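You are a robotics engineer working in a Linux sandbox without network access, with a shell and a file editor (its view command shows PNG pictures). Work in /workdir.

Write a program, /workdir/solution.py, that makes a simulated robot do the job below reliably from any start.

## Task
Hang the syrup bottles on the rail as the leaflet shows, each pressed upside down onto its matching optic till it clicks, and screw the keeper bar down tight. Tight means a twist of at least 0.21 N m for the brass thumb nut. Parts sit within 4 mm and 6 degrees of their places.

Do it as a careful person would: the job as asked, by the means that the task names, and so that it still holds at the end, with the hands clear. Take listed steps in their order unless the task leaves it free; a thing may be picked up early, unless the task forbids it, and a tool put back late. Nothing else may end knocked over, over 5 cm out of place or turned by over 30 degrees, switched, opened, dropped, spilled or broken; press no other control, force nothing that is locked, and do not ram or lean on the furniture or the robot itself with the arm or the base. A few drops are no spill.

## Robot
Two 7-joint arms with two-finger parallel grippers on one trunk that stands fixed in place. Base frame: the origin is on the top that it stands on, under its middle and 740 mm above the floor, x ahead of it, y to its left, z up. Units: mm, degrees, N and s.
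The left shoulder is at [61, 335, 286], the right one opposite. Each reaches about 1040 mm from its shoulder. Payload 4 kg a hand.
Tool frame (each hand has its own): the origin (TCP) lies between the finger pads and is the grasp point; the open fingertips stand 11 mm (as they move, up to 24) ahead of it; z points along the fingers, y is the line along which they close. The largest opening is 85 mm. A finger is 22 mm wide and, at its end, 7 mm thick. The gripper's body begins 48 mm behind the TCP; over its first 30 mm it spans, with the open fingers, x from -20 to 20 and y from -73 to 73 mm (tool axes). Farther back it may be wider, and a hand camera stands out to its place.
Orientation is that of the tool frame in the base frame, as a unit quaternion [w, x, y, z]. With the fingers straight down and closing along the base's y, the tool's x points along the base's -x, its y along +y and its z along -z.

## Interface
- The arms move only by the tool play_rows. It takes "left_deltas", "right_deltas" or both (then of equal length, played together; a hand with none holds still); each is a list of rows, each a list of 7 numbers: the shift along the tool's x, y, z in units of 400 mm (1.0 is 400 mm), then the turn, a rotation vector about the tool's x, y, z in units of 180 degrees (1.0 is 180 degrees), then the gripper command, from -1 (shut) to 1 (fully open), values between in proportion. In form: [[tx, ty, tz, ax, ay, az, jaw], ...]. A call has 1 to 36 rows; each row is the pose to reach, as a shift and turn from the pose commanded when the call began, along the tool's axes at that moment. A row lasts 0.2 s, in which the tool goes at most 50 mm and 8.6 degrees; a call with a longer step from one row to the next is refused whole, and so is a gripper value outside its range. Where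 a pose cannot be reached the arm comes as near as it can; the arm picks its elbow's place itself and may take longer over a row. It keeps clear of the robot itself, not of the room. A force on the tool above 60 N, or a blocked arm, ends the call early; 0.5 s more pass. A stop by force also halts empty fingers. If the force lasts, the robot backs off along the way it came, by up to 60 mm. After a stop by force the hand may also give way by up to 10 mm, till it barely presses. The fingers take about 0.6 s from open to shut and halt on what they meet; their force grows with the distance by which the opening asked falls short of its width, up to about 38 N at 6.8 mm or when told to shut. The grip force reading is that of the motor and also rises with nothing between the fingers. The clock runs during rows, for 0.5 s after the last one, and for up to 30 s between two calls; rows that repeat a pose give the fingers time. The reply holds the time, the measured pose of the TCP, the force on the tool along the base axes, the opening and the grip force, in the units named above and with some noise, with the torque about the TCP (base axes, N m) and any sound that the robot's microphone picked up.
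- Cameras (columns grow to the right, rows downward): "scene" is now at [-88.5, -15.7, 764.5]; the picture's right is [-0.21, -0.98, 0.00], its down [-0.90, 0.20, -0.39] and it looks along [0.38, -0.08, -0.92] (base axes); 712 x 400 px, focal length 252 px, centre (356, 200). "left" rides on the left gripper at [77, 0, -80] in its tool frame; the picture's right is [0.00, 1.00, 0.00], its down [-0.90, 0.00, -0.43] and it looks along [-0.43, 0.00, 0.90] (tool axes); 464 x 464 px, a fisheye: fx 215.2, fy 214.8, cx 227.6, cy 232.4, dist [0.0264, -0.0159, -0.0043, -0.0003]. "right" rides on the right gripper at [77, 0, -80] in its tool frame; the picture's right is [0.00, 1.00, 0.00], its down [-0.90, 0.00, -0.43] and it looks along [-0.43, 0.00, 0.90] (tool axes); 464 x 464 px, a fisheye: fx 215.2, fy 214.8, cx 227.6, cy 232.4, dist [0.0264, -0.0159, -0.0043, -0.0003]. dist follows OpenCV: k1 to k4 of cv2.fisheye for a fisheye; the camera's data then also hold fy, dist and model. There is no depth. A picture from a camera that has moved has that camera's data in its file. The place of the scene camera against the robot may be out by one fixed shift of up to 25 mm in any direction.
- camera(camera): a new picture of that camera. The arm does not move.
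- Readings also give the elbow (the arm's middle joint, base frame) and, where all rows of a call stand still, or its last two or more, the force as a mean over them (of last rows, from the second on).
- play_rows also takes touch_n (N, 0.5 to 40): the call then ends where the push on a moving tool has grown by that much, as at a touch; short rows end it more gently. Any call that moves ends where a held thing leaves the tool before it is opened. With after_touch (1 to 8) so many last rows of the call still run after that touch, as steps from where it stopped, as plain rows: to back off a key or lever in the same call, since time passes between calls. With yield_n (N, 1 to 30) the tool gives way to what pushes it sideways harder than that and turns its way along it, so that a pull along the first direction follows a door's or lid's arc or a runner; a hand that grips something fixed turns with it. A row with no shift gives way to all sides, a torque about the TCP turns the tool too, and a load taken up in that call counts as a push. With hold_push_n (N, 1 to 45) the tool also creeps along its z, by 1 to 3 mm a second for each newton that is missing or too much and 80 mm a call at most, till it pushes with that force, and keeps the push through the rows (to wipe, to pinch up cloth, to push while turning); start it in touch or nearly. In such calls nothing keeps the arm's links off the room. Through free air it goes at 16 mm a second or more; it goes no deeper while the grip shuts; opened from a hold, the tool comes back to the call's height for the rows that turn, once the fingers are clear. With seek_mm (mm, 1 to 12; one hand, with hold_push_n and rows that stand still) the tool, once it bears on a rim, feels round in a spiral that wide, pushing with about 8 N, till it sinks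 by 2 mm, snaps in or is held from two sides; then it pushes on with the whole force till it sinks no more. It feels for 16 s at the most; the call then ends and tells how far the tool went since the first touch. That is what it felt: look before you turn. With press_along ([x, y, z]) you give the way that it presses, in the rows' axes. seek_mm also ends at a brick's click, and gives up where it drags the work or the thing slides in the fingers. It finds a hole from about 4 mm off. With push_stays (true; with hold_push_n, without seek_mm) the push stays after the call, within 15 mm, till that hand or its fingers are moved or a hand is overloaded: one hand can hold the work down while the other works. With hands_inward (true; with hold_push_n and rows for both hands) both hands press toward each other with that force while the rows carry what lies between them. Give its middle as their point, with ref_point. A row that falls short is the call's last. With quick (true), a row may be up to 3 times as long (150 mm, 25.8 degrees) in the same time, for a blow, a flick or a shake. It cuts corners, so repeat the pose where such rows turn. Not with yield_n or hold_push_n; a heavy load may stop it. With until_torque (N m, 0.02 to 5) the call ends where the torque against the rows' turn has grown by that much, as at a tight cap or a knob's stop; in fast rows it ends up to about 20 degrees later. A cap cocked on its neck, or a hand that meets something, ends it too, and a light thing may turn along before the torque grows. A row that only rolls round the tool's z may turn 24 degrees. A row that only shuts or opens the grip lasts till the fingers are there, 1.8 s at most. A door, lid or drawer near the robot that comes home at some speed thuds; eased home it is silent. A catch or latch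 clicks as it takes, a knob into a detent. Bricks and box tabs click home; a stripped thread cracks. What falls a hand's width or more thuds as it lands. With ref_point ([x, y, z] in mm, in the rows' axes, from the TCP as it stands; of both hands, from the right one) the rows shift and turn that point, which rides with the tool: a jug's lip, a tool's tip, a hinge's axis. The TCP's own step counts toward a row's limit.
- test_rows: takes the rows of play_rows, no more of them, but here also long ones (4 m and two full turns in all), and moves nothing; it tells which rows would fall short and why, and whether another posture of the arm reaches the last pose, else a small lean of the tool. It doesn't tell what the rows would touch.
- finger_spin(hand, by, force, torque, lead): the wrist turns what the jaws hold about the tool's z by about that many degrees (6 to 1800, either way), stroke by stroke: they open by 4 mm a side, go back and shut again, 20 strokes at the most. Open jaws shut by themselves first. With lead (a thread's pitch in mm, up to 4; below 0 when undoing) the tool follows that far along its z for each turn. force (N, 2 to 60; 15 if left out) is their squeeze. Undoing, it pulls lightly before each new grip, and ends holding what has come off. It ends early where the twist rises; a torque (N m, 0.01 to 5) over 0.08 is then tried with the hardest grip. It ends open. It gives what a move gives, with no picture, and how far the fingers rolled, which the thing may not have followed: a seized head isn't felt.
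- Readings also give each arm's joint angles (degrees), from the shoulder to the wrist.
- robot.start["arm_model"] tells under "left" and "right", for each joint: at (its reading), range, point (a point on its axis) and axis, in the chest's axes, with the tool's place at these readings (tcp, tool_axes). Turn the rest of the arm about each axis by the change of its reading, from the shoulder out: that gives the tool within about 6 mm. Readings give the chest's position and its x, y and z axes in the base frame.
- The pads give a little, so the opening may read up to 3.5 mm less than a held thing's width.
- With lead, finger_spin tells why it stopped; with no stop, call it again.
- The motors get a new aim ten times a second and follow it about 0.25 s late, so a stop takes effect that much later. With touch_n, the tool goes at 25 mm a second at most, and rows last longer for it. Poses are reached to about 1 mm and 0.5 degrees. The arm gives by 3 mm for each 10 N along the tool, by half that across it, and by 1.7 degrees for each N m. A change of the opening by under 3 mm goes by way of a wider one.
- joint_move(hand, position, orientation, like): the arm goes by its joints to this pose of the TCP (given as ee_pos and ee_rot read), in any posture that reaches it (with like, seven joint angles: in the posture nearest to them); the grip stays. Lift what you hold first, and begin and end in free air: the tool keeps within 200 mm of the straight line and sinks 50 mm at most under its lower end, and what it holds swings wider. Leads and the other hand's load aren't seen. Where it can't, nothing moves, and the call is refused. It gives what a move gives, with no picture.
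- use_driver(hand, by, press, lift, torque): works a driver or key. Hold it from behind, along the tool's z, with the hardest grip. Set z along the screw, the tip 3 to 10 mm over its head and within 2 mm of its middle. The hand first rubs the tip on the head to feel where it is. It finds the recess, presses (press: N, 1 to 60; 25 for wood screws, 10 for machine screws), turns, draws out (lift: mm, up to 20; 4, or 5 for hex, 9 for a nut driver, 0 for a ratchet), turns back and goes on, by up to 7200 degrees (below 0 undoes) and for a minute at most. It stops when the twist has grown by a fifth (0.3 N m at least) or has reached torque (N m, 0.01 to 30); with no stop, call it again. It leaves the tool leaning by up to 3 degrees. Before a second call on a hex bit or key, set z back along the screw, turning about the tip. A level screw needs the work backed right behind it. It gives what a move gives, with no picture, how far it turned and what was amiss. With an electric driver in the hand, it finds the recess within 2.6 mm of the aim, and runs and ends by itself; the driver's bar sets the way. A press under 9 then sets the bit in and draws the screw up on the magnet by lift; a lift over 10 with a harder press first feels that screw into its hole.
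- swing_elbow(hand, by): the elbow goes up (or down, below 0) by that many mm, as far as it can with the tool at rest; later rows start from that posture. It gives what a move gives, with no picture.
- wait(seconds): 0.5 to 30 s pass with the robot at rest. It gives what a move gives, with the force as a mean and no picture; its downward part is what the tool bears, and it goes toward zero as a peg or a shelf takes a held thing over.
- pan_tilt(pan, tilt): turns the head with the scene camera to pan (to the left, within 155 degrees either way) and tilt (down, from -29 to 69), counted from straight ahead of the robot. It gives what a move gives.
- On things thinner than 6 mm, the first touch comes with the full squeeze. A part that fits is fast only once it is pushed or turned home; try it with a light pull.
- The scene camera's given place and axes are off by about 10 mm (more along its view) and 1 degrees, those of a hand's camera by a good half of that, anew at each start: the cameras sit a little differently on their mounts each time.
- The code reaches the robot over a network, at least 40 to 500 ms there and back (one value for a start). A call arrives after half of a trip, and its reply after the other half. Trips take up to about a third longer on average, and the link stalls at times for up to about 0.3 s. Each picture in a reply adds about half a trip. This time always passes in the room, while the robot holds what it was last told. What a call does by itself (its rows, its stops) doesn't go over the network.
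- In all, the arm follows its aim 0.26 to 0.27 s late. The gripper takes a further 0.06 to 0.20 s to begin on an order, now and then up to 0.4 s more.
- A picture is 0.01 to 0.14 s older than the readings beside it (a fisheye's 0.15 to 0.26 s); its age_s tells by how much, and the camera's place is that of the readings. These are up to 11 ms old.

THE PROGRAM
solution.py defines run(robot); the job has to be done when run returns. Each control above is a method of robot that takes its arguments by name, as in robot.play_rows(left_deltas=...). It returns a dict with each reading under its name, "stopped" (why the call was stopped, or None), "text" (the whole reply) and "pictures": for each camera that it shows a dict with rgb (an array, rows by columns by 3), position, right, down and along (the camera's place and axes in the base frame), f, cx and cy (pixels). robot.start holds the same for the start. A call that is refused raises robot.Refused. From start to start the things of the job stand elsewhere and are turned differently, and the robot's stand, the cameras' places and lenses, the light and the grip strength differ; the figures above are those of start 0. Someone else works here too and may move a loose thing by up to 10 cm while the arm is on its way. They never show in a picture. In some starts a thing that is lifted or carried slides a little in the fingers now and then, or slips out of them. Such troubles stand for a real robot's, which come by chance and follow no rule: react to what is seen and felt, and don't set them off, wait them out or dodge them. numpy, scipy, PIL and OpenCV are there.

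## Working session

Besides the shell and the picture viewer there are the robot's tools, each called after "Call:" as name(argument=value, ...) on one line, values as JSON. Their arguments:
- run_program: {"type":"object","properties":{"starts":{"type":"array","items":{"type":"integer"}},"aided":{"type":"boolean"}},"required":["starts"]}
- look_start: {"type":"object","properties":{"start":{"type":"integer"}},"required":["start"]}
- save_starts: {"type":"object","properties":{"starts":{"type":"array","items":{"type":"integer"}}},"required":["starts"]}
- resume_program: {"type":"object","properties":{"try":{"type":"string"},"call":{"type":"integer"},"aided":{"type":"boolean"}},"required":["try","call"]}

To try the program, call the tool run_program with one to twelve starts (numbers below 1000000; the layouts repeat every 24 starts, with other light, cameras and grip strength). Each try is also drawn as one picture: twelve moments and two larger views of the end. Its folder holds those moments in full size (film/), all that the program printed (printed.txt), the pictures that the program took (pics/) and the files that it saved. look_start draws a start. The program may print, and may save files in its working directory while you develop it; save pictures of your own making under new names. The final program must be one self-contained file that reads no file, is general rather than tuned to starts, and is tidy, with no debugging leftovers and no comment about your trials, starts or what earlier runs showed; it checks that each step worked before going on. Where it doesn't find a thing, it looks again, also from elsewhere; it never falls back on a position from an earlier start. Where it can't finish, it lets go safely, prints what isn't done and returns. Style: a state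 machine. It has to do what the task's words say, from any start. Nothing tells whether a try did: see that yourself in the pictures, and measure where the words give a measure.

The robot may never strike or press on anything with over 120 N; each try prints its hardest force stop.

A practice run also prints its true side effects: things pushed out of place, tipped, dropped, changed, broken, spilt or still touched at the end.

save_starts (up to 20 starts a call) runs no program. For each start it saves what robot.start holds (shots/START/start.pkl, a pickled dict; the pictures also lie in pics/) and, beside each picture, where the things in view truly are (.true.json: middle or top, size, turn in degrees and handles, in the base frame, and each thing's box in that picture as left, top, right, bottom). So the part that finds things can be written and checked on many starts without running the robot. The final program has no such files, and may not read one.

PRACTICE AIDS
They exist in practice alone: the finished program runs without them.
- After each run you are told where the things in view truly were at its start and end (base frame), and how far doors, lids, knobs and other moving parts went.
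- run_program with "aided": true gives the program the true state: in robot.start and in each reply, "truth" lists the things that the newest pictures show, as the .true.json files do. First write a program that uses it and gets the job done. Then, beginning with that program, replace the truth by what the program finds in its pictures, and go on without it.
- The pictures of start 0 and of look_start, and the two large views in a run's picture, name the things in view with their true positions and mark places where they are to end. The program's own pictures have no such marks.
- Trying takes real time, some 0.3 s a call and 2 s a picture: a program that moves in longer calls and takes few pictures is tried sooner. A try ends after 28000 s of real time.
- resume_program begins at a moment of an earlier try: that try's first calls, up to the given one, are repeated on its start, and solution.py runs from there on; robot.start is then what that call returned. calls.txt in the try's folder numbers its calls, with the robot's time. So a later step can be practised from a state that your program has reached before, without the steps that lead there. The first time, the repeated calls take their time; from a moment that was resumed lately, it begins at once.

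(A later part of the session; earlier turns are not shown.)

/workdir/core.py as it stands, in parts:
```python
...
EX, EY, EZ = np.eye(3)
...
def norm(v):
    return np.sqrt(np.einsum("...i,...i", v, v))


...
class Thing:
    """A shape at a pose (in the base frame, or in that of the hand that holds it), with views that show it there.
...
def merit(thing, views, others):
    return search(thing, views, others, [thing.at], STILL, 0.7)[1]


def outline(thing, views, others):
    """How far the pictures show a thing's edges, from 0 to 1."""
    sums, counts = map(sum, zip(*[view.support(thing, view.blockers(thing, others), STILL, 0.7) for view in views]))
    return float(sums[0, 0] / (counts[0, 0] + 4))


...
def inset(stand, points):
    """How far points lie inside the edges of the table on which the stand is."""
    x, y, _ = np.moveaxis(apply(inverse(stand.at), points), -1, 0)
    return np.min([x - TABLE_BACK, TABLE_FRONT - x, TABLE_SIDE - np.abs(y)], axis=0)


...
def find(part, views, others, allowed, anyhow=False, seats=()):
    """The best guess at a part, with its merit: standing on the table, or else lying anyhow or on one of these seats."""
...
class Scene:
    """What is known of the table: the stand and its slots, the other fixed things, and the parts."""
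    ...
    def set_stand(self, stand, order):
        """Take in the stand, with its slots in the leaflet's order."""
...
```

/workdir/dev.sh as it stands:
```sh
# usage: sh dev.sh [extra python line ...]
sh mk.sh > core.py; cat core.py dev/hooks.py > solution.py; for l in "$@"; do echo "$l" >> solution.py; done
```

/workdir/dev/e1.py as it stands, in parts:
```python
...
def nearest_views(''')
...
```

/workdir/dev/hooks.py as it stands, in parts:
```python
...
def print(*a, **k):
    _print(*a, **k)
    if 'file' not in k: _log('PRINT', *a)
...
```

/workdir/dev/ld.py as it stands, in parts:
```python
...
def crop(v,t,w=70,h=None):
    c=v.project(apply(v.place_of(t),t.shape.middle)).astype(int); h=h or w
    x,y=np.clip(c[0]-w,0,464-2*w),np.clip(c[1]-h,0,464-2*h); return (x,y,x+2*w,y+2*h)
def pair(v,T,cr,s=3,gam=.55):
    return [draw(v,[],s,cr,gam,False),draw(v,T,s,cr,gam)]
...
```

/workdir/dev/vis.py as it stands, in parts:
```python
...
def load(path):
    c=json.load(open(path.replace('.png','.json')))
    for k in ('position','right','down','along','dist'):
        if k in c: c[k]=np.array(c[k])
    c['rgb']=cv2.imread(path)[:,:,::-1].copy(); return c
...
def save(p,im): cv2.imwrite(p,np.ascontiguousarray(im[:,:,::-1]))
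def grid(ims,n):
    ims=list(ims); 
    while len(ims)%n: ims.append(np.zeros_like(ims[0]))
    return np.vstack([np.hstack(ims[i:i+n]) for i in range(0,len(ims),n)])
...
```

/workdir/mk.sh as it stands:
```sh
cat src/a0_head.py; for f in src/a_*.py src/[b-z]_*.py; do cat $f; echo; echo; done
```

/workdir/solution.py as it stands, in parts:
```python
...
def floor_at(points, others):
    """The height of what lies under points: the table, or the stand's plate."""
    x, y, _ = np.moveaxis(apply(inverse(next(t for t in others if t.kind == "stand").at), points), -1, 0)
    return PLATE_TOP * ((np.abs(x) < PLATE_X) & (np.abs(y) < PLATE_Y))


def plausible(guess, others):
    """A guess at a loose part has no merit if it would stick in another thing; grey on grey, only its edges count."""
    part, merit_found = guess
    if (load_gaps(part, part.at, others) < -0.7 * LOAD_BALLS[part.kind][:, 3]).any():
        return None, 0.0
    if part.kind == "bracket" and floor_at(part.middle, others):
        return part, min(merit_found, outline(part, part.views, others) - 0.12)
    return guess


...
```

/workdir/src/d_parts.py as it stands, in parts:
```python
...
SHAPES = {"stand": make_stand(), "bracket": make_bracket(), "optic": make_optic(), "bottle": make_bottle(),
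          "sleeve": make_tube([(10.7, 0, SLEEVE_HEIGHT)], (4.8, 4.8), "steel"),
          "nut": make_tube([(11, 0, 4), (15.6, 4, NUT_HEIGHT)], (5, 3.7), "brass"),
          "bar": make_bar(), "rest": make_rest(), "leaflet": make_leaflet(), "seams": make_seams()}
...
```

View /workdir/v/a.png

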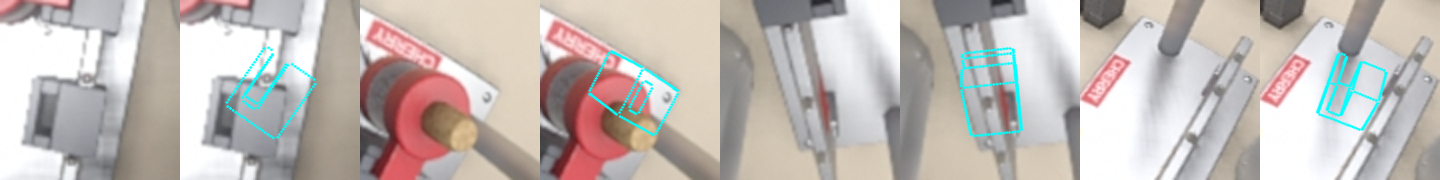

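```bash
cd /workdir; export OMP_NUM_THREADS=1 OPENBLAS_NUM_THREADS=1; tail -2 v/b14.txt; cat > dev/b15.py <<'EOF'
from dev.b2 import *
ims=[]
for run,ns,kind in [('029_start5',(571,579,583),'sleeve'),('029_start5',(602,605,609),'sleeve'),('029_start5',(613,618),'sleeve'),('029_start5',(613,618),'bracket')]:
    L=[load(run,n) for n in ns]; views=[l[0] for l in L]; O=[t for t in L[-1][1] if not t.hand]
    Sc=Scene(); Sc.set_stand(O[4],{'green':88.,'yellow':0.,'red':-88.}); Sc.fixtures+=[x for x in O if x.kind=='leaflet']
    f,m=find(Thing(kind,SHAPES[kind],None),views,O,Sc.free_ground,True)
    print(kind,m,f.middle,inset(O[4],f.middle),[(t['name'],t['centre']) for l in L for t in l[3]['truth'] if norm(np.array(t['centre'])-f.middle)<70])
    for v in nearest_views(f.middle+20*EZ,views,O,2): ims+=pair(v,[f],crop(v,f,55),2,.7)
V.save('v/a.png',V.grid(ims,8))
EOF
python -m dev.b15; grep -n "TABLE_" src/d_parts.py; grep -n "sleeve" src/d_parts.py;  grep -n "def make_sleeve" -A14 src/d_parts.py
```

```text
029_start5 (613, 618) bracket 0.58 [ 218. -365.   30.] e0.71 | sleeve 0.57 [ 145. -141.   19.] e0.43 | nut 0.30 [ 101. -845.    9.] e0.25 | optic 0.30 [ 249. -228.   27.] e0.27 | optic 0.10 [147.  98.  52.] e0.17 | bottle -
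028_start5 (336, 345, 354) bracket 0.40 [ 472. -462.   18.] e0.15 | sleeve 0.61 [ 441. -267.   11.] e0.53 | nut 0.37 [ 298. -153.    9.] e0.43 | optic 0.39 [ 191. -533.   52.] e0.31 | optic 0.37 [ 304. -469.   52.] e0.36 | bottle 0.26 [ 325. -620.   76.] e0.26
sleeve 0.5551703094031433 [ 438.83 -190.53    9.25] 35.83264701270082 [('keeper bar', [400.0, -240.0, 16.0]), ('brass thumb nut', [449.0, -231.0, 9.0]), ('keeper bar', [400.0, -240.0, 16.0]), ('brass thumb nut', [449.0, -231.0, 9.0]), ('keeper bar', [400.0, -240.0, 16.0]), ('brass thumb nut', [449.0, -231.0, 9.0])]
sleeve 0.6011272823921403 [ 441.91 -267.64   10.28] 32.70751562305293 [('keeper bar', [400.0, -240.0, 16.0]), ('brass thumb nut', [449.0, -231.0, 9.0]), ('keeper bar', [400.0, -240.0, 16.0]), ('brass thumb nut', [449.0, -231.0, 9.0]), ('keeper bar', [400.0, -240.0, 16.0]), ('brass thumb nut', [449.0, -231.0, 9.0])]
sleeve 0.569004002042794 [ 145.11 -140.79   18.98] 329.5847505708621 [('rail bracket', [157.0, -153.0, 67.0]), ('rail bracket', [157.0, -153.0, 67.0])]
bracket 0.5833970943914861 [ 218.35 -364.9    29.82] 256.20672313363247 []
13:TABLE_BACK, TABLE_FRONT, TABLE_SIDE = -390.0, 295.0, 650.0
185:          "sleeve": make_tube([(10.7, 0, SLEEVE_HEIGHT)], (4.8, 4.8), "steel"),
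194:    "bottle": [LYING], "sleeve": [LYING], "nut": [LYING, OVERTURNED], "bar": []}.items()}
201:    "sleeve": [(0, 0, z, 13) for z in (9, 23, 36)],
```

View /workdir/v/a.png

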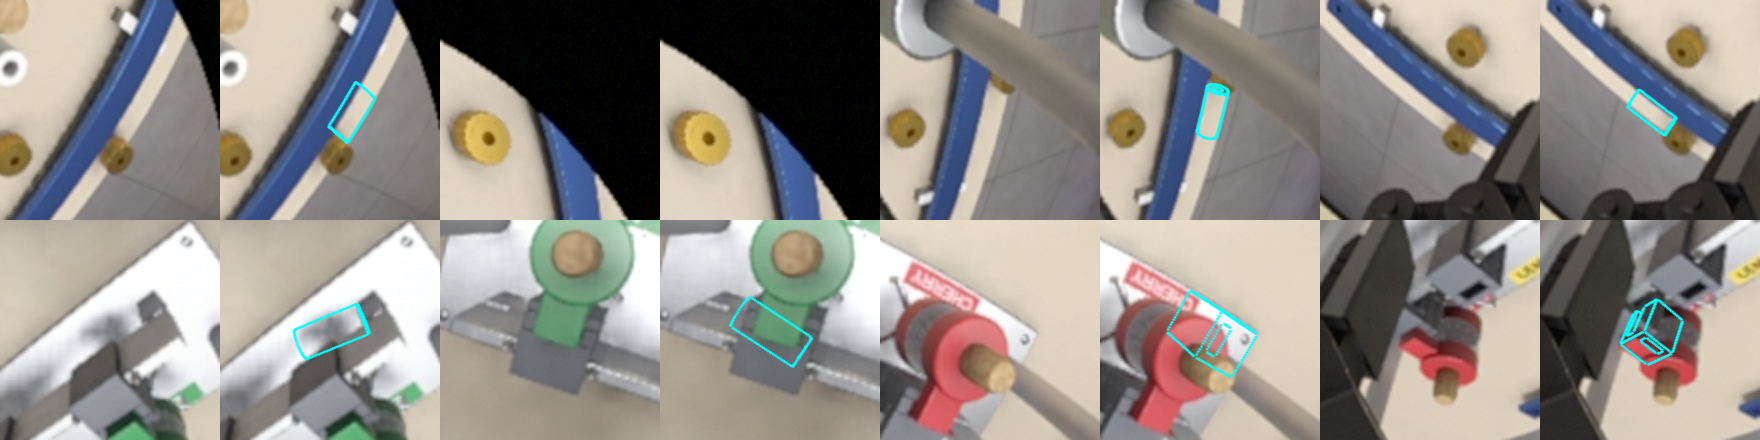

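```bash
cd /workdir; grep -n -B12 -A14 "find sleeve 0.59 \[225" runs/*/log.txt | cut -c1-220 | head -60; grep -n -B3 -A6 "find sleeve 0.57 \[443" runs/*/log.txt | cut -c1-200
```

```text
runs/024_start84/log.txt-14-   find green optic 0.69 [ 376.  -537.3   51.5] z [ 0.  0. 10.]
runs/024_start84/log.txt-15-   find yellow optic 0.73 [ 160.9 -559.9   51.5] z [ 0.  0. 10.]
runs/024_start84/log.txt-16-   find red optic 0.74 [ 354.5 -646.4   51.5] z [ 0.  0. 10.]
runs/024_start84/log.txt-17-   find bar 0.80 [ 424.3 -236.6   16. ] z [ 0.  0. 10.]
runs/024_start84/log.txt-18-   find bracket 0.72 [ 290.3 -303.7   21. ] z [ 0.  0. 10.]
runs/024_start84/log.txt-19-   find bracket 0.67 [ 363.8 -426.9   21. ] z [ 0.  0. 10.]
runs/024_start84/log.txt-20-   find bracket 0.69 [ 334.8 -218.7   21. ] z [ 0.  0. 10.]
runs/024_start84/log.txt-21-   find nut 0.74 [ 323.3 -113.4    9. ] z [ 0.  0. 10.]
runs/024_start84/log.txt-22-   find nut 0.72 [ 40.8 131.8   9. ] z [ 0.  0. 10.]
runs/024_start84/log.txt-23-   find sleeve 0.63 [176.4  99.7  22.5] z [ 0.  0. 10.]
runs/024_start84/log.txt-24-   find sleeve 0.41 [ -14.3 -723.1   22.5] z [ 0.  0. 10.]
runs/024_start84/log.txt-25-search #28 t=53 cpu=30 wall=53:24
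runs/024_start84/log.txt:26:   find sleeve 0.59 [225.5 -80.3  19.5] z [  0.1 -10.   -0.5]
runs/024_start84/log.txt-27-   #32 pic left
runs/024_start84/log.txt-28-   find sleeve 0.65 [350.6 -43.2  22.5] z [ 0.  0. 10.]
runs/024_start84/log.txt-29-   #35 pic left
runs/024_start84/log.txt-30-   find sleeve 0.64 [350.4 -43.   22.5] z [ 0.  0. 10.]
runs/024_start84/log.txt-31-search #35 t=102 cpu=56 wall=54:37
runs/024_start84/log.txt-32-choose #35 t=102 cpu=56 wall=54:37
runs/024_start84/log.txt-33-approach #35 t=102 cpu=60 wall=54:41 bracket right None z [ 0.   1.7 -9.8]
runs/024_start84/log.txt-34-   #44 pic right
runs/024_start84/log.txt-35-   follow_part bracket 0.72 change [ 0.   0.  -0.  -0.   0.  -0.3]
runs/024_start84/log.txt-36-reach #44 t=137 cpu=61 wall=55:10
runs/024_start84/log.txt-37-   #46 play_rows {'touch_n': 5} pos [ 361.2 -426.9   39.9] F [ 0.2 -0.7  0.7] w 54.1 | None | 
runs/024_start84/log.txt-38-grasp #46 t=142 cpu=61 wall=55:13
runs/024_start84/log.txt-39-carry #48 t=144 cpu=61 wall=55:17
runs/024_start84/log.txt-40-set_down #50 t=149 cpu=61 wall=55:26
runs/022_start15/log.txt-40-   #46 play_rows {'touch_n': 8} pos [261.7  97.9 227.8] F [-0.3  0.2  0.4] w 43.5 | None | 
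runs/022_start15/log.txt-41-search #46 t=120 cpu=28 wall=48:47
runs/022_start15/log.txt-42-   #50 pic right ([273.0, 162.0, 23.0], 160.0, 0, [0.0, 45.0])
runs/022_start15/log.txt:43:   find sleeve 0.57 [443.5 122.1  10.2] z [-9.9 -0.4 -0.9]
runs/022_start15/log.txt-44-   #54 pic right ([440.0, 121.0, 10.0], -84.0, 90, [-4.0, 25.0])
runs/022_start15/log.txt-45-   find sleeve 0.45 [442.4 122.9  10.8] z [10.   0.8  0.2]
runs/022_start15/log.txt-46-   #61 pic left ([440.0, 121.0, 10.0], -84.0, 90, [-4.0, 25.0])
runs/022_start15/log.txt-47-   find sleeve 0.45 [444.1 121.8  11.8] z [9.9 1.1 0.1]
runs/022_start15/log.txt-48-   #64 pic left ([440.0, 121.0, 10.0], -84.0, 90, [-4.0, 25.0])
runs/022_start15/log.txt-49-   find sleeve 0.39 [447.  415.   10.3] z [-10.    0.2  -0.1]
```

```bash
cd /workdir; export OMP_NUM_THREADS=1 OPENBLAS_NUM_THREADS=1; grep -n "find sleeve" runs/022_start9/log.txt | head -8; cat > dev/b15.py <<'EOF'
from dev.b2 import *
ims=[]
for run,ns,kind in [('022_start15',(50,54),'sleeve'),('022_start15',(54,61,64),'sleeve')]:
    L=[load(run,n) for n in ns]; views=[l[0] for l in L]; O=[t for t in L[-1][1] if not t.hand]
    Sc=Scene(); Sc.set_stand(O[4],{'green':88.,'yellow':0.,'red':-88.}); Sc.fixtures+=[x for x in O if x.kind=='leaflet']
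    f,m=find(Thing(kind,SHAPES[kind],None),views,O,Sc.free_ground,True)
    print(kind,m,outline(f,f.views,O),f.middle,inset(O[4],f.middle),[(t['name'],t['centre']) for l in L for t in l[3]['truth'] if norm(np.array(t['centre'])-f.middle)<70])
    for v in nearest_views(f.middle+20*EZ,views,O,3): ims+=pair(v,[f],crop(v,f,40),3,.7); print(merit(f,[v],O),outline(f,[v],O))
V.save('v/a.png',V.grid(ims,6))
EOF
python -m dev.b15
```

```text
24:   find sleeve 0.70 [266.5 103.1  22.5] z [ 0.  0. 10.]
25:   find sleeve 0.76 [ 96.  -49.3  22.5] z [ 0.  0. 10.]
44:   find sleeve 0.50 [231.7 -45.6  22.5] z [ 0.  0. 10.]
46:   find sleeve 0.33 [474.9 223.9  10.7] z [ 0.2 10.  -0.3]
48:   find sleeve 0.30 [ 411.1 -258.8   22.5] z [ 0.  0. 10.]
50:   find sleeve 0.28 [ 434.1 -486.2   22.5] z [ 0.  0. 10.]
52:   find sleeve 0.28 [ 434.1 -486.2   22.5] z [ 0.  0. 10.]
54:   find sleeve 0.32 [-203.9  408.3   11.5] z [-4.2  9.1 -0.1]Traceback (most recent call last):
  File "<frozen runpy>", line 203, in _run_module_as_main
  File "<frozen runpy>", line 88, in _run_code
  File "/workdir/dev/b15.py", line 4, in <module>
    L=[load(run,n) for n in ns]; views=[l[0] for l in L]; O=[t for t in L[-1][1] if not t.hand]
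       ~~~~^^^^^^^
  File "/workdir/dev/ld.py", line 9, in load
    v=View(V.load(pics(run)[n]),c,gripper(d['hand'],d['gape']))
                  ~~~~~~~~~^^^
KeyError: 50
```

View /workdir/v/a.png

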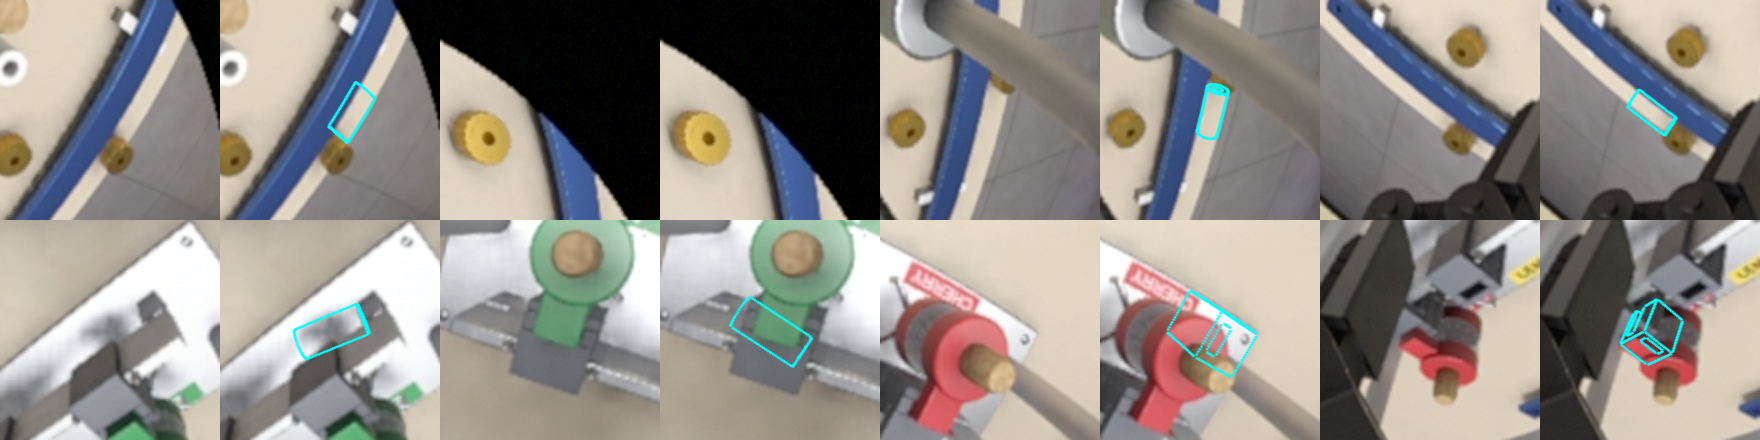

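```bash
cd /workdir; cat > dev/e1.py <<'EOF'
from dev.ed import *
sub('i_find','''    if part.kind == "bracket" and floor_at(part.middle, others):
        return part, min(merit_found, outline(part, part.views, others) - 0.12)''','''    if part.kind in ("bracket", "sleeve") and floor_at(part.middle, others):
        return part, min(merit_found, outline(part, part.views, others) - 0.08)''')
EOF
python -m dev.e1; sh dev.sh; python -c "import solution" && tail -3 solution.py; cp -r src src_030; df -h . | tail -1
```

```text
    return _choose(self)
Job.choose = _choose2
_wrap('find_on_rail')
/dev/vda        252G  2.2G   80G   3% /
```

Call:
run_program(starts=[87,88,89,90,91,92,93,95])

```text
start 87: the program ran to its end; ended at 1611 s after 619 calls; force stops 0; side effects: none; picture: runs/030_start87/film.png
truly, at the start (base frame, mm): rail bracket middle [238.0, -604.0, 21.0], turned -165.0 degrees; red optic middle [384.0, -658.0, 52.0], turned -103.0 degrees; rail bracket middle [321.0, -237.0, 21.0], turned 79.0 degrees; yellow optic middle [248.0, -521.0, 52.0], turned -34.0 degrees; rail bracket middle [53.0, -449.0, 21.0], turned -17.0 degrees; green optic middle [333.0, -370.0, 52.0], turned 41.0 degrees; spacer sleeve middle [209.0, 133.0, 23.0], turned -33.0 degrees; spacer sleeve middle [273.0, 162.0, 23.0], turned 160.0 degrees; keeper bar middle [417.0, -245.0, 16.0], turned 90.0 degrees; red syrup bottle middle [289.0, 27.0, 75.0], turned -78.0 degrees; yellow syrup bottle middle [328.0, -53.0, 75.0], turned -113.0 degrees; green syrup bottle middle [104.0, 54.0, 75.0], turned -59.0 degrees; brass thumb nut middle [62.0, -110.0, 9.0], turned -157.0 degrees; brass thumb nut middle [310.0, -146.0, 9.0], turned 80.0 degrees;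 leaflet middle [-100.0, -629.0, 133.0], turned 93.0 degrees
truly, at the end (base frame, mm): rail bracket middle [157.0, -153.0, 67.0], turned 90.0 degrees; red optic middle [193.0, -329.0, 72.0], turned 90.0 degrees; rail bracket middle [157.0, -328.0, 67.0], turned 90.0 degrees; yellow optic middle [193.0, -240.0, 72.0], turned 90.0 degrees; rail bracket middle [157.0, -240.0, 67.0], turned 90.0 degrees; green optic middle [193.0, -153.0, 72.0], turned 90.0 degrees; spacer sleeve middle [200.0, -395.0, 231.0], turned -123.0 degrees; spacer sleeve middle [200.0, -85.0, 231.0], turned 160.0 degrees; keeper bar middle [201.0, -240.0, 258.0], turned 90.0 degrees; red syrup bottle middle [207.0, -329.0, 175.0], turned 90.0 degrees; yellow syrup bottle middle [207.0, -240.0, 175.0], turned 90.0 degrees; green syrup bottle middle [207.0, -153.0, 175.0], turned 90.0 degrees; brass thumb nut middle [200.0, -85.0, 271.0], turned 177.0 degrees; brass thumb nut middle [200.0, -395.0, 271.0], turned -31.0 degrees; leaflet middle [-100.0, -629.0, 133.0], turned 93.0 degrees
Trouble: the left hand was stopped: it cannot get there.
Trouble: the left hand was stopped: it cannot get there.
Trouble: the left hand was stopped: it cannot get there.
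Done: the bottles hang, and both nuts are tight.

start 88: the program ran to its end; ended at 1680 s after 716 calls; force stops 0; side effects: none; picture: runs/030_start88/film.png
truly, at the start (base frame, mm): rail bracket middle [245.0, -696.0, 21.0], turned 99.0 degrees; red optic middle [400.0, -633.0, 52.0], turned -146.0 degrees; rail bracket middle [268.0, -499.0, 21.0], turned 42.0 degrees; yellow optic middle [182.0, -544.0, 52.0], turned 18.0 degrees; rail bracket middle [347.0, -337.0, 21.0], turned -80.0 degrees; green optic middle [340.0, -530.0, 52.0], turned -178.0 degrees; spacer sleeve middle [361.0, -244.0, 23.0], turned 95.0 degrees; spacer sleeve middle [290.0, -254.0, 23.0], turned -39.0 degrees; keeper bar middle [421.0, -271.0, 16.0], turned 86.0 degrees; red syrup bottle middle [316.0, 96.0, 75.0], turned -106.0 degrees; yellow syrup bottle middle [359.0, -13.0, 75.0], turned -94.0 degrees; green syrup bottle middle [144.0, 54.0, 75.0], turned -90.0 degrees; brass thumb nut middle [249.0, -6.0, 9.0], turned -47.0 degrees; brass thumb nut middle [306.0, -102.0, 9.0], turned 63.0 degrees
truly, at the end (base frame, mm): rail bracket middle [157.0, -329.0, 67.0], turned 90.0 degrees; red optic middle [193.0, -329.0, 72.0], turned 90.0 degrees; rail bracket middle [157.0, -153.0, 67.0], turned 90.0 degrees; yellow optic middle [193.0, -241.0, 72.0], turned 90.0 degrees; rail bracket middle [157.0, -241.0, 67.0], turned 90.0 degrees; green optic middle [193.0, -153.0, 72.0], turned 90.0 degrees; spacer sleeve middle [200.0, -395.0, 231.0], turned 12.0 degrees; spacer sleeve middle [201.0, -86.0, 231.0], turned -39.0 degrees; keeper bar middle [201.0, -241.0, 258.0], turned 90.0 degrees; red syrup bottle middle [207.0, -329.0, 175.0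], turned 90.0 degrees; yellow syrup bottle middle [207.0, -241.0, 175.0], turned 96.0 degrees; green syrup bottle middle [207.0, -153.0, 175.0], turned 89.0 degrees; brass thumb nut middle [200.0, -85.0, 271.0], turned -83.0 degrees; brass thumb nut middle [200.0, -395.0, 271.0], turned -74.0 degrees; leaflet middle [-37.0, -621.0, 133.0], turned 88.0 degrees
The yellow optic is not where it was.
The yellow optic is not where it was.
Trouble: the left hand was stopped: it cannot get there.
Trouble: the yellow bottle did not come to stand on the table.
The yellow bottle has left the fingers.
Trouble: the left hand was stopped: it cannot get there.
Trouble: the left hand was stopped: it cannot get there.
Done: the bottles hang, and both nuts are tight.

start 89: the program ran to its end; ended at 7034 s after 1796 calls; force stops 0; side effects: none; picture: runs/030_start89/film.png
truly, at the start (base frame, mm): rail bracket middle [271.0, -464.0, 21.0], turned -146.0 degrees; red optic middle [390.0, -643.0, 52.0], turned 176.0 degrees; rail bracket middle [326.0, -193.0, 21.0], turned 139.0 degrees; yellow optic middle [109.0, -666.0, 52.0], turned 49.0 degrees; rail bracket middle [261.0, -208.0, 21.0], turned 24.0 degrees; green optic middle [233.0, -541.0, 52.0], turned 7.0 degrees; spacer sleeve middle [429.0, 15.0, 23.0], turned 20.0 degrees; spacer sleeve middle [234.0, -10.0, 23.0], turned 164.0 degrees; keeper bar middle [415.0, -271.0, 16.0], turned 95.0 degrees; red syrup bottle middle [286.0, 59.0, 75.0], turned -94.0 degrees; yellow syrup bottle middle [358.0, 0.0, 75.0], turned -85.0 degrees; green syrup bottle middle [143.0, 63.0, 75.0], turned -109.0 degrees; brass thumb nut middle [333.0, -329.0, 9.0], turned -59.0 degrees; brass thumb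 nut middle [81.0, -50.0, 9.0], turned -173.0 degrees
truly, at the end (base frame, mm): rail bracket middle [157.0, -153.0, 67.0], turned 90.0 degrees; red optic middle [193.0, -329.0, 72.0], turned 90.0 degrees; rail bracket middle [157.0, -329.0, 67.0], turned 90.0 degrees; yellow optic middle [193.0, -241.0, 72.0], turned 90.0 degrees; rail bracket middle [157.0, -241.0, 67.0], turned 90.0 degrees; green optic middle [193.0, -153.0, 72.0], turned 90.0 degrees; spacer sleeve middle [201.0, -395.0, 231.0], turned -41.0 degrees; spacer sleeve middle [201.0, -85.0, 231.0], turned 81.0 degrees; keeper bar middle [201.0, -239.0, 258.0], turned 90.0 degrees; red syrup bottle middle [207.0, -329.0, 175.0], turned 91.0 degrees; yellow syrup bottle middle [207.0, -241.0, 175.0], turned 90.0 degrees; green syrup bottle middle [207.0, -153.0, 175.0], turned 90.0 degrees; brass thumb nut middle [200.0, -395.0, 271.0], turned -144.0 degrees; brass thumb nut middle [200.0, -85.0, 271.0], turned 140.0 degrees; leaflet middle [-61.0, -648.0, 133.0], turned 92.0 degrees
Trouble: the left hand was stopped: it cannot get there.
Trouble: the right arm was stopped: stopped (right hand): the held thing left the tool; the commanded pose is now the measured one.
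The bracket has left the fingers.
The bracket is not where it was.
Trouble: the bracket has slid in the fingers.
Trouble: the right hand's load has shifted.
Trouble: the yellow optic has slid in the fingers.
Trouble: the left hand was stopped: it cannot get there.
Trouble: the left hand was stopped: it cannot get there.
Trouble: the sleeve has slid in the fingers.
Trouble: the bar has slid in the fingers.
Trouble: the right hand was stopped: stopped in row 2 (right hand): the held thing left the tool; the commanded pose is now the measured one.
The nut has left the fingers.
Trouble: the nut did not go home.
Trouble: the nut did not go home.
The nut has left the fingers.
Trouble: the nut did not go home.
Trouble: the nut has slid in the fingers.
Trouble: the nut did not go home.
Trouble: the nut did not go home.
Trouble: the nut did not go home.
Trouble: the nut did not go home.
Trouble: the nut did not go home.
Trouble: the nut did not go home.
Trouble: the nut did not go home.
Trouble: the nut did not go home.
Trouble: the nut did not go home.
Trouble: the nut did not go home.
Trouble: the left hand's load has shifted.
The nut has left the fingers.
The nut is not where it was.
The nut is not where it was.
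Done: the bottles hang, and both nuts are tight.

start 90: the program ran to its end; ended at 1666 s after 598 calls; force stops 0; side effects: none; picture: runs/030_start90/film.png
truly, at the start (base frame, mm): rail bracket middle [196.0, -620.0, 21.0], turned -133.0 degrees; red optic middle [349.0, -638.0, 52.0], turned 57.0 degrees; rail bracket middle [396.0, -542.0, 21.0], turned 101.0 degrees; yellow optic middle [329.0, -338.0, 52.0], turned -8.0 degrees; rail bracket middle [274.0, -103.0, 21.0], turned 135.0 degrees; green optic middle [326.0, -434.0, 52.0], turned 28.0 degrees; spacer sleeve middle [251.0, -321.0, 23.0], turned 154.0 degrees; spacer sleeve middle [269.0, -252.0, 23.0], turned -84.0 degrees; keeper bar middle [403.0, -241.0, 16.0], turned 94.0 degrees; red syrup bottle middle [293.0, 128.0, 75.0], turned -104.0 degrees; yellow syrup bottle middle [319.0, -31.0, 75.0], turned -72.0 degrees; green syrup bottle middle [137.0, 66.0, 75.0], turned -113.0 degrees; brass thumb nut middle [410.0, 96.0, 9.0], turned -143.0 degrees; brass thumb nut middle [333.0, -202.0, 9.0], turned -67.0 degrees
truly, at the end (base frame, mm): rail bracket middle [157.0, -241.0, 67.0], turned 90.0 degrees; red optic middle [193.0, -329.0, 72.0], turned 90.0 degrees; rail bracket middle [157.0, -328.0, 67.0], turned 90.0 degrees; yellow optic middle [272.0, -21.0, 33.0], turned 89.0 degrees; rail bracket middle [157.0, -153.0, 67.0], turned 90.0 degrees; green optic middle [193.0, -153.0, 72.0], turned 90.0 degrees; spacer sleeve middle [251.0, -321.0, 23.0], turned 154.0 degrees; spacer sleeve middle [269.0, -252.0, 23.0], turned -84.0 degrees; keeper bar middle [392.0, -240.0, 16.0], turned 89.0 degrees; red syrup bottle middle [207.0, -328.0, 175.0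], turned 89.0 degrees; yellow syrup bottle middle [376.0, -25.0, 25.0], turned 89.0 degrees; green syrup bottle middle [137.0, 66.0, 75.0], turned -113.0 degrees; brass thumb nut middle [410.0, 96.0, 9.0], turned -143.0 degrees; brass thumb nut middle [333.0, -202.0, 9.0], turned -67.0 degrees; leaflet middle [-46.0, -619.0, 133.0], turned 75.0 degrees
Trouble: the left hand was stopped: it cannot get there.
Trouble: the left hand was stopped: it cannot get there.
Trouble: the left hand was stopped: it cannot get there.
Trouble: the yellow bottle did not go home.
Trouble: the yellow bottle did not go home.
Trouble: the left arm was stopped: stopped (left hand): the arm was blocked; the commanded pose is now the measured one.
Trouble: the left arm was stopped: stopped (left hand): the held thing left the tool; the commanded pose is now the measured one.
The yellow bottle has left the fingers.
The yellow optic has not stayed in its place.
Trouble: the yellow optic was not found.
Not done: yellow optic, green bottle, yellow bottle, right sleeve, left sleeve, bar, right nut, left nut.

start 91: the program ran to its end; ended at 1832 s after 738 calls; force stops 0; side effects: none; picture: runs/030_start91/film.png
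truly, at the start (base frame, mm): rail bracket middle [292.0, -384.0, 21.0], turned -142.0 degrees; red optic middle [382.0, -625.0, 52.0], turned -27.0 degrees; rail bracket middle [246.0, -497.0, 21.0], turned -175.0 degrees; yellow optic middle [172.0, -504.0, 52.0], turned -31.0 degrees; rail bracket middle [326.0, -110.0, 21.0], turned -23.0 degrees; green optic middle [411.0, -498.0, 52.0], turned 104.0 degrees; spacer sleeve middle [140.0, -29.0, 23.0], turned -124.0 degrees; spacer sleeve middle [400.0, 143.0, 23.0], turned -147.0 degrees; keeper bar middle [400.0, -240.0, 16.0], turned 90.0 degrees; red syrup bottle middle [232.0, 179.0, 75.0], turned -51.0 degrees; yellow syrup bottle middle [338.0, 46.0, 75.0], turned -118.0 degrees; green syrup bottle middle [90.0, 44.0, 75.0], turned -110.0 degrees; brass thumb nut middle [327.0, -316.0, 9.0], turned -4.0 degrees; brass thumb nut middle [338.0, -37.0, 9.0], turned 15.0 degrees
truly, at the end (base frame, mm): rail bracket middle [157.0, -153.0, 67.0], turned 90.0 degrees; red optic middle [193.0, -329.0, 72.0], turned 90.0 degrees; rail bracket middle [157.0, -240.0, 67.0], turned 90.0 degrees; yellow optic middle [193.0, -240.0, 72.0], turned 90.0 degrees; rail bracket middle [157.0, -329.0, 67.0], turned 90.0 degrees; green optic middle [193.0, -153.0, 72.0], turned 90.0 degrees; spacer sleeve middle [201.0, -395.0, 231.0], turned 85.0 degrees; spacer sleeve middle [201.0, -85.0, 231.0], turned -177.0 degrees; keeper bar middle [200.0, -241.0, 258.0], turned -90.0 degrees; red syrup bottle middle [207.0, -329.0, 175.0], turned 91.0 degrees; yellow syrup bottle middle [207.0, -239.0, 175.0], turned 89.0 degrees; green syrup bottle middle [207.0, -153.0, 175.0], turned 90.0 degrees; brass thumb nut middle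 [200.0, -85.0, 271.0], turned -27.0 degrees; brass thumb nut middle [200.0, -395.0, 271.0], turned -120.0 degrees; leaflet middle [-32.0, -637.0, 133.0], turned 97.0 degrees
The bracket is not where it was.
Trouble: the left hand was stopped: it cannot get there.
Trouble: the left hand was stopped: it cannot get there.
Trouble: the left hand was stopped: it cannot get there.
Trouble: the left hand was stopped: it cannot get there.
The green bottle is not where it was.
Done: the bottles hang, and both nuts are tight.

start 92: the program ran to its end; ended at 2788 s after 1109 calls; force stops 0; side effects: none; picture: runs/030_start92/film.png
truly, at the start (base frame, mm): rail bracket middle [369.0, -476.0, 21.0], turned 20.0 degrees; red optic middle [251.0, -696.0, 52.0], turned -103.0 degrees; rail bracket middle [279.0, -528.0, 21.0], turned 75.0 degrees; yellow optic middle [218.0, -600.0, 52.0], turned 10.0 degrees; rail bracket middle [431.0, -476.0, 21.0], turned -69.0 degrees; green optic middle [182.0, -516.0, 52.0], turned -173.0 degrees; spacer sleeve middle [427.0, -5.0, 23.0], turned 170.0 degrees; spacer sleeve middle [417.0, 137.0, 23.0], turned 86.0 degrees; keeper bar middle [388.0, -247.0, 16.0], turned 94.0 degrees; red syrup bottle middle [327.0, 176.0, 75.0], turned -82.0 degrees; yellow syrup bottle middle [305.0, -108.0, 75.0], turned -58.0 degrees; green syrup bottle middle [274.0, 61.0, 75.0], turned -72.0 degrees; brass thumb nut middle [167.0, 165.0, 9.0], turned -60.0 degrees; brass thumb nut middle [79.0, -38.0, 9.0], turned -156.0 degrees
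truly, at the end (base frame, mm): rail bracket middle [157.0, -241.0, 67.0], turned 90.0 degrees; red optic middle [193.0, -328.0, 72.0], turned 90.0 degrees; rail bracket middle [157.0, -328.0, 67.0], turned 90.0 degrees; yellow optic middle [193.0, -241.0, 72.0], turned 90.0 degrees; rail bracket middle [157.0, -153.0, 67.0], turned 90.0 degrees; green optic middle [193.0, -152.0, 72.0], turned 90.0 degrees; spacer sleeve middle [201.0, -395.0, 231.0], turned 110.0 degrees; spacer sleeve middle [200.0, -85.0, 231.0], turned 54.0 degrees; keeper bar middle [200.0, -240.0, 258.0], turned -90.0 degrees; red syrup bottle middle [207.0, -328.0, 175.0], turned 91.0 degrees; yellow syrup bottle middle [207.0, -241.0, 175.0], turned 88.0 degrees; green syrup bottle middle [207.0, -152.0, 175.0], turned 89.0 degrees; brass thumb nut middle [200.0, -395.0, 271.0], turned -93.0 degrees; brass thumb nut middle [200.0, -85.0, 271.0], turned -4.0 degrees; leaflet middle [0.0, -631.0, 133.0], turned 99.0 degrees
Trouble: the bracket has slid in the fingers.
Trouble: the left hand was stopped: it cannot get there.
Trouble: the left hand's load has shifted.
The bracket has left the fingers.
Trouble: the right arm was stopped: stopped (right hand): the held thing left the tool; the commanded pose is now the measured one.
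The green optic has left the fingers.
Trouble: the green optic did not go home.
Trouble: the right arm was stopped: stopped (right hand): the held thing left the tool; the commanded pose is now the measured one.
The red optic has left the fingers.
Trouble: the left arm was stopped: stopped (left hand): the held thing left the tool; the commanded pose is now the measured one.
The red optic has left the fingers.
Trouble: the left hand was stopped: it cannot get there.
Trouble: the right arm was stopped: stopped (right hand): the held thing left the tool; the commanded pose is now the measured one.
The yellow bottle has left the fingers.
Trouble: the left hand was stopped: it cannot get there.
Trouble: the left hand was stopped: stopped in row 2 (left hand): the held thing left the tool; the commanded pose is now the measured one.
The nut has left the fingers.
Trouble: the fingers did not close on the nut.
Done: the bottles hang, and both nuts are tight.

start 93: the program ran to its end; ended at 1766 s after 718 calls; force stops 0; side effects: none; picture: runs/030_start93/film.png
truly, at the start (base frame, mm): rail bracket middle [312.0, -209.0, 21.0], turned -8.0 degrees; red optic middle [219.0, -605.0, 52.0], turned -25.0 degrees; rail bracket middle [292.0, -320.0, 21.0], turned -4.0 degrees; yellow optic middle [366.0, -611.0, 52.0], turned -117.0 degrees; rail bracket middle [317.0, -500.0, 21.0], turned 20.0 degrees; green optic middle [182.0, -498.0, 52.0], turned 145.0 degrees; spacer sleeve middle [458.0, -244.0, 23.0], turned 71.0 degrees; spacer sleeve middle [421.0, 77.0, 23.0], turned 178.0 degrees; keeper bar middle [409.0, -204.0, 16.0], turned 90.0 degrees; red syrup bottle middle [326.0, 117.0, 75.0], turned -106.0 degrees; yellow syrup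 bottle middle [311.0, 1.0, 75.0], turned -64.0 degrees; green syrup bottle middle [126.0, 41.0, 75.0], turned -98.0 degrees; brass thumb nut middle [317.0, -409.0, 9.0], turned -126.0 degrees; brass thumb nut middle [348.0, -301.0, 9.0], turned -100.0 degrees
truly, at the end (base frame, mm): rail bracket middle [157.0, -240.0, 67.0], turned 90.0 degrees; red optic middle [193.0, -329.0, 72.0], turned 90.0 degrees; rail bracket middle [157.0, -329.0, 67.0], turned 90.0 degrees; yellow optic middle [193.0, -241.0, 72.0], turned 90.0 degrees; rail bracket middle [157.0, -152.0, 67.0], turned 90.0 degrees; green optic middle [193.0, -153.0, 72.0], turned 90.0 degrees; spacer sleeve middle [200.0, -84.0, 231.0], turned 99.0 degrees; spacer sleeve middle [200.0, -395.0, 231.0], turned 119.0 degrees; keeper bar middle [200.0, -241.0, 258.0], turned 90.0 degrees; red syrup bottle middle [207.0, -329.0, 175.0], turned 92.0 degrees; yellow syrup bottle middle [207.0, -240.0, 175.0], turned 90.0 degrees; green syrup bottle middle [207.0, -153.0, 175.0], turned 89.0 degrees; brass thumb nut middle [200.0, -85.0, 271.0], turned -177.0 degrees; brass thumb nut middle [200.0, -395.0, 271.0], turned 151.0 degrees; leaflet middle [-28.0, -647.0, 133.0], turned 89.0 degrees
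The bracket is not where it was.
Trouble: the left hand was stopped: it cannot get there.
Trouble: the left hand was stopped: it cannot get there.
Trouble: the fingers met something on their way to the red bottle.
Trouble: the left hand was stopped: it cannot get there.
Trouble: the left hand was stopped: it cannot get there.
Trouble: the left hand was stopped: it cannot get there.
Done: the bottles hang, and both nuts are tight.

start 95: the program ran to its end; ended at 1571 s after 694 calls; force stops 0; side effects: none; picture: runs/030_start95/film.png
truly, at the start (base frame, mm): rail bracket middle [359.0, -525.0, 21.0], turned -92.0 degrees; red optic middle [278.0, -630.0, 52.0], turned -34.0 degrees; rail bracket middle [217.0, -499.0, 21.0], turned 170.0 degrees; yellow optic middle [294.0, -423.0, 52.0], turned -172.0 degrees; rail bracket middle [278.0, -18.0, 21.0], turned 153.0 degrees; green optic middle [369.0, -654.0, 52.0], turned 68.0 degrees; spacer sleeve middle [277.0, -281.0, 23.0], turned 145.0 degrees; spacer sleeve middle [233.0, 144.0, 23.0], turned 5.0 degrees; keeper bar middle [422.0, -207.0, 16.0], turned 90.0 degrees; red syrup bottle middle [309.0, 96.0, 75.0], turned -71.0 degrees; yellow syrup bottle middle [346.0, -19.0, 75.0], turned -84.0 degrees; green syrup bottle middle [187.0, 73.0, 75.0], turned -77.0 degrees; brass thumb nut middle [424.0, 34.0, 9.0], turned -43.0 degrees; brass thumb nut middle [335.0, -92.0, 9.0], turned 92.0 degrees
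truly, at the end (base frame, mm): rail bracket middle [157.0, -328.0, 67.0], turned 90.0 degrees; red optic middle [193.0, -328.0, 72.0], turned 90.0 degrees; rail bracket middle [157.0, -153.0, 67.0], turned 90.0 degrees; yellow optic middle [193.0, -241.0, 72.0], turned 90.0 degrees; rail bracket middle [157.0, -241.0, 67.0], turned 90.0 degrees; green optic middle [193.0, -153.0, 72.0], turned 90.0 degrees; spacer sleeve middle [201.0, -85.0, 231.0], turned 144.0 degrees; spacer sleeve middle [200.0, -394.0, 231.0], turned -83.0 degrees; keeper bar middle [200.0, -239.0, 258.0], turned 90.0 degrees; red syrup bottle middle [207.0, -328.0, 175.0], turned 91.0 degrees; yellow syrup bottle middle [207.0, -241.0, 175.0], turned 91.0 degrees; green syrup bottle middle [207.0, -153.0, 175.0], turned 89.0 degrees; brass thumb nut middle [200.0, -395.0, 271.0], turned -158.0 degrees; brass thumb nut middle [200.0, -85.0, 271.0], turned 22.0 degrees; leaflet middle [34.0, -621.0, 133.0], turned 100.0 degrees
Trouble: the left hand was stopped: it cannot get there.
Trouble: the left hand was stopped: it cannot get there.
Trouble: the left hand was stopped: it cannot get there.
Trouble: the left hand was stopped: it cannot get there.
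Trouble: the fingers did not close on the nut.
Done: the bottles hang, and both nuts are tight.
```

```bash
cd /workdir; cat lg; grep -B9 -A3 "cannot get there" runs/030_start87/log.txt | cut -c1-260 | head -40; for r in runs/030*; do echo $r $(grep -c . $r/log.txt) $(grep "cpu=" $r/log.txt | tail -1) $(ls -l --time-style=full-iso $r/log.txt | awk '{print $7}'); done
```

```text
#!/bin/sh
# lg RUN FROM TO [width] : the log between two call numbers
python3 - "$@" <<'P'
import sys,re,glob
run=glob.glob('runs/'+sys.argv[1])[0]; a,b=int(sys.argv[2]),int(sys.argv[3]); w=int(sys.argv[4]) if len(sys.argv)>4 else 170; n=0; last=None
for l in open(run+'/log.txt'):
    m=re.search(r'#(\d+)',l); n=int(m[1]) if m else n
    if not a<=n<=b or re.match(r'(release|grasp|inspect|align|insert|reach|settle|choose|set_down|press|recover|search) |   #\d+ play_rows .{1,3}touch_n.: 10.*None |   (follow_held|home_in)',l): continue
    l=re.sub(r' +',' ',l.rstrip()).replace('[ ','[').replace(' ]',']').replace('play_rows ','').replace('| None |','').replace('stopped in row ','').replace('; the commanded pose is now the measured one','').replace('it sank and bears again, or is held from two sides','SANK').replace('hold_push_n','push').replace("'",'')
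    l=re.sub(r' cpu=\d+ wall=\S+','',l); l=re.sub(r'the \w+ tool went since the first touch:','went',l); l=re.sub(r'\(\w+ hand\)','',l)
    if l!=last: print(l[:w])
    last=l
P
   #150 play_rows {'touch_n': 10} pos [ 157.1 -151.4  121.4] F [ 0.7 -0.4 -0.3] w 36.7 | None | 
   #151 play_rows {'touch_n': 10} pos [ 158.3 -151.2  121.6] F [0.1 0.2 0.2] w 36.7 | None | 
   #152 play_rows {'touch_n': 10} pos [ 156.5 -151.2  121.8] F [-1.3 -0.4 -0.8] w 36.7 | None | 
   home_in True 7 [-1.  -0.1  0.5] [ 0.1 -0.3  0.2]
   #153 play_rows {'touch_n': 4} pos [ 156.6 -150.8   85.7] F [ 0.8  0.  -0.2] w 36.7 | stopped in row 15 (left hand): TOUCH | 
press #153 t=314 cpu=34 wall=02:32
   #154 play_rows {'hold_push_n': 15} pos [ 156.7 -151.    85.5] F [ 0.1  7.9 15.8] w 36.7 | None | 
   proud 0.5 off [-0.8  0.1] tool [-0.1  0.8 -0.5]
release #154 t=316 cpu=34 wall=02:36
PRINT Trouble: the left hand was stopped: it cannot get there.
recover #156 t=320 cpu=34 wall=02:40
   #157 play_rows {'touch_n': 8} pos [ 155.8 -151.   198.7] F [-0.7 -0.1  1. ] w 54.8 | None | 
search #157 t=324 cpu=34 wall=02:42
--
   #312 play_rows {'touch_n': 10} pos [ 210.  -325.8  209.7] F [-0.8  0.7 -2.4] w 49.5 | None | 
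   #313 play_rows {'touch_n': 10} pos [ 210.5 -324.7  209.2] F [-0.7 -0.1 -3.1] w 49.5 | None | 
   #314 play_rows {'touch_n': 10} pos [ 210.1 -326.1  210.5] F [-0.6  0.1 -3. ] w 49.5 | None | 
   home_in True 7 [-0.1 -0.7  0.9] [0.1 0.1 0.2]
   #315 play_rows {'touch_n': 4} pos [ 209.3 -326.6  186.5] F [ 2.5 -0.3 -0.3] w 49.5 | stopped in row 11 (left hand): TOUCH | 
press #315 t=624 cpu=60 wall=08:57
   #316 play_rows {'hold_push_n': 15} pos [ 209.5 -327.1  184.4] F [ 4.1  2.  12.5] w 49.5 | None | heard: snap
   proud -0.6 off [ 0.6 -1.7] tool [0.7 1.7 0.5]
release #316 t=627 cpu=60 wall=09:01
PRINT Trouble: the left hand was stopped: it cannot get there.
recover #318 t=631 cpu=60 wall=09:05
   #319 play_rows {'touch_n': 8} pos [ 296.9 -248.9  150.7] F [-0.6 -0.5  0.1] w 72.9 | None | 
search #319 t=634 cpu=60 wall=09:08
--
   #378 play_rows {'touch_n': 10} pos [ 208.1 -237.8  207.1] F [ 0.   0.1 -3.6] w 49.8 | None | 
   #379 play_rows {'touch_n': 10} pos [ 209.1 -238.2  207.7] F [ 0.5 -0.2 -2.1] w 49.8 | None | 
   #380 play_rows {'touch_n': 10} pos [ 209.4 -237.1  207.6] F [-0.3  0.3 -2.1] w 49.8 | None | 
   home_in True 7 [0.3 0.9 0.1] [-0.2  0.2 -0.1]
   #381 play_rows {'touch_n': 4} pos [ 209.5 -238.2  183.2] F [-2.   0.4 -2.8] w 49.8 | stopped in row 11 (left hand): TOUCH | heard: snap
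press #381 t=759 cpu=70 wall=11:47
   #382 play_rows {'hold_push_n': 15} pos [ 210.9 -238.8  181.7] F [ 0.6  3.5 11.6] w 49.8 | None | 
   proud -1.1 off [ 3.1 -0.7] tool [ 0.8  2.6 -2. ]
release #382 t=762 cpu=70 wall=11:52
PRINT Trouble: the left hand was stopped: it cannot get there.
recover #384 t=766 cpu=70 wall=11:57
   #385 play_rows {'touch_n': 8} pos [ 299.5 -162.5  151.5] F [ 0.2 -0.3 -0.3] w 72.8 | None | 
runs/030_start87 608 finish #616 t=1601 cpu=100 wall=29:07 16:29:13.393510588
runs/030_start88 700 finish #713 t=1671 cpu=146 wall=30:51 16:30:56.212406339
runs/030_start89 1764 finish #1793 t=7024 cpu=480 wall=44:22 18:44:30.530600377
runs/030_start90 520 finish #596 t=1661 cpu=377 wall=29:21 16:29:24.432659857
runs/030_start91 700 finish #733 t=1822 cpu=140 wall=33:00 16:33:08.401759367
runs/030_start92 1056 finish #1106 t=2778 cpu=263 wall=51:11 16:51:21.773486525
runs/030_start93 710 finish #714 t=1755 cpu=134 wall=32:05 16:32:12.797432110
runs/030_start95 661 finish #691 t=1563 cpu=106 wall=28:31 16:28:38.344399748
```

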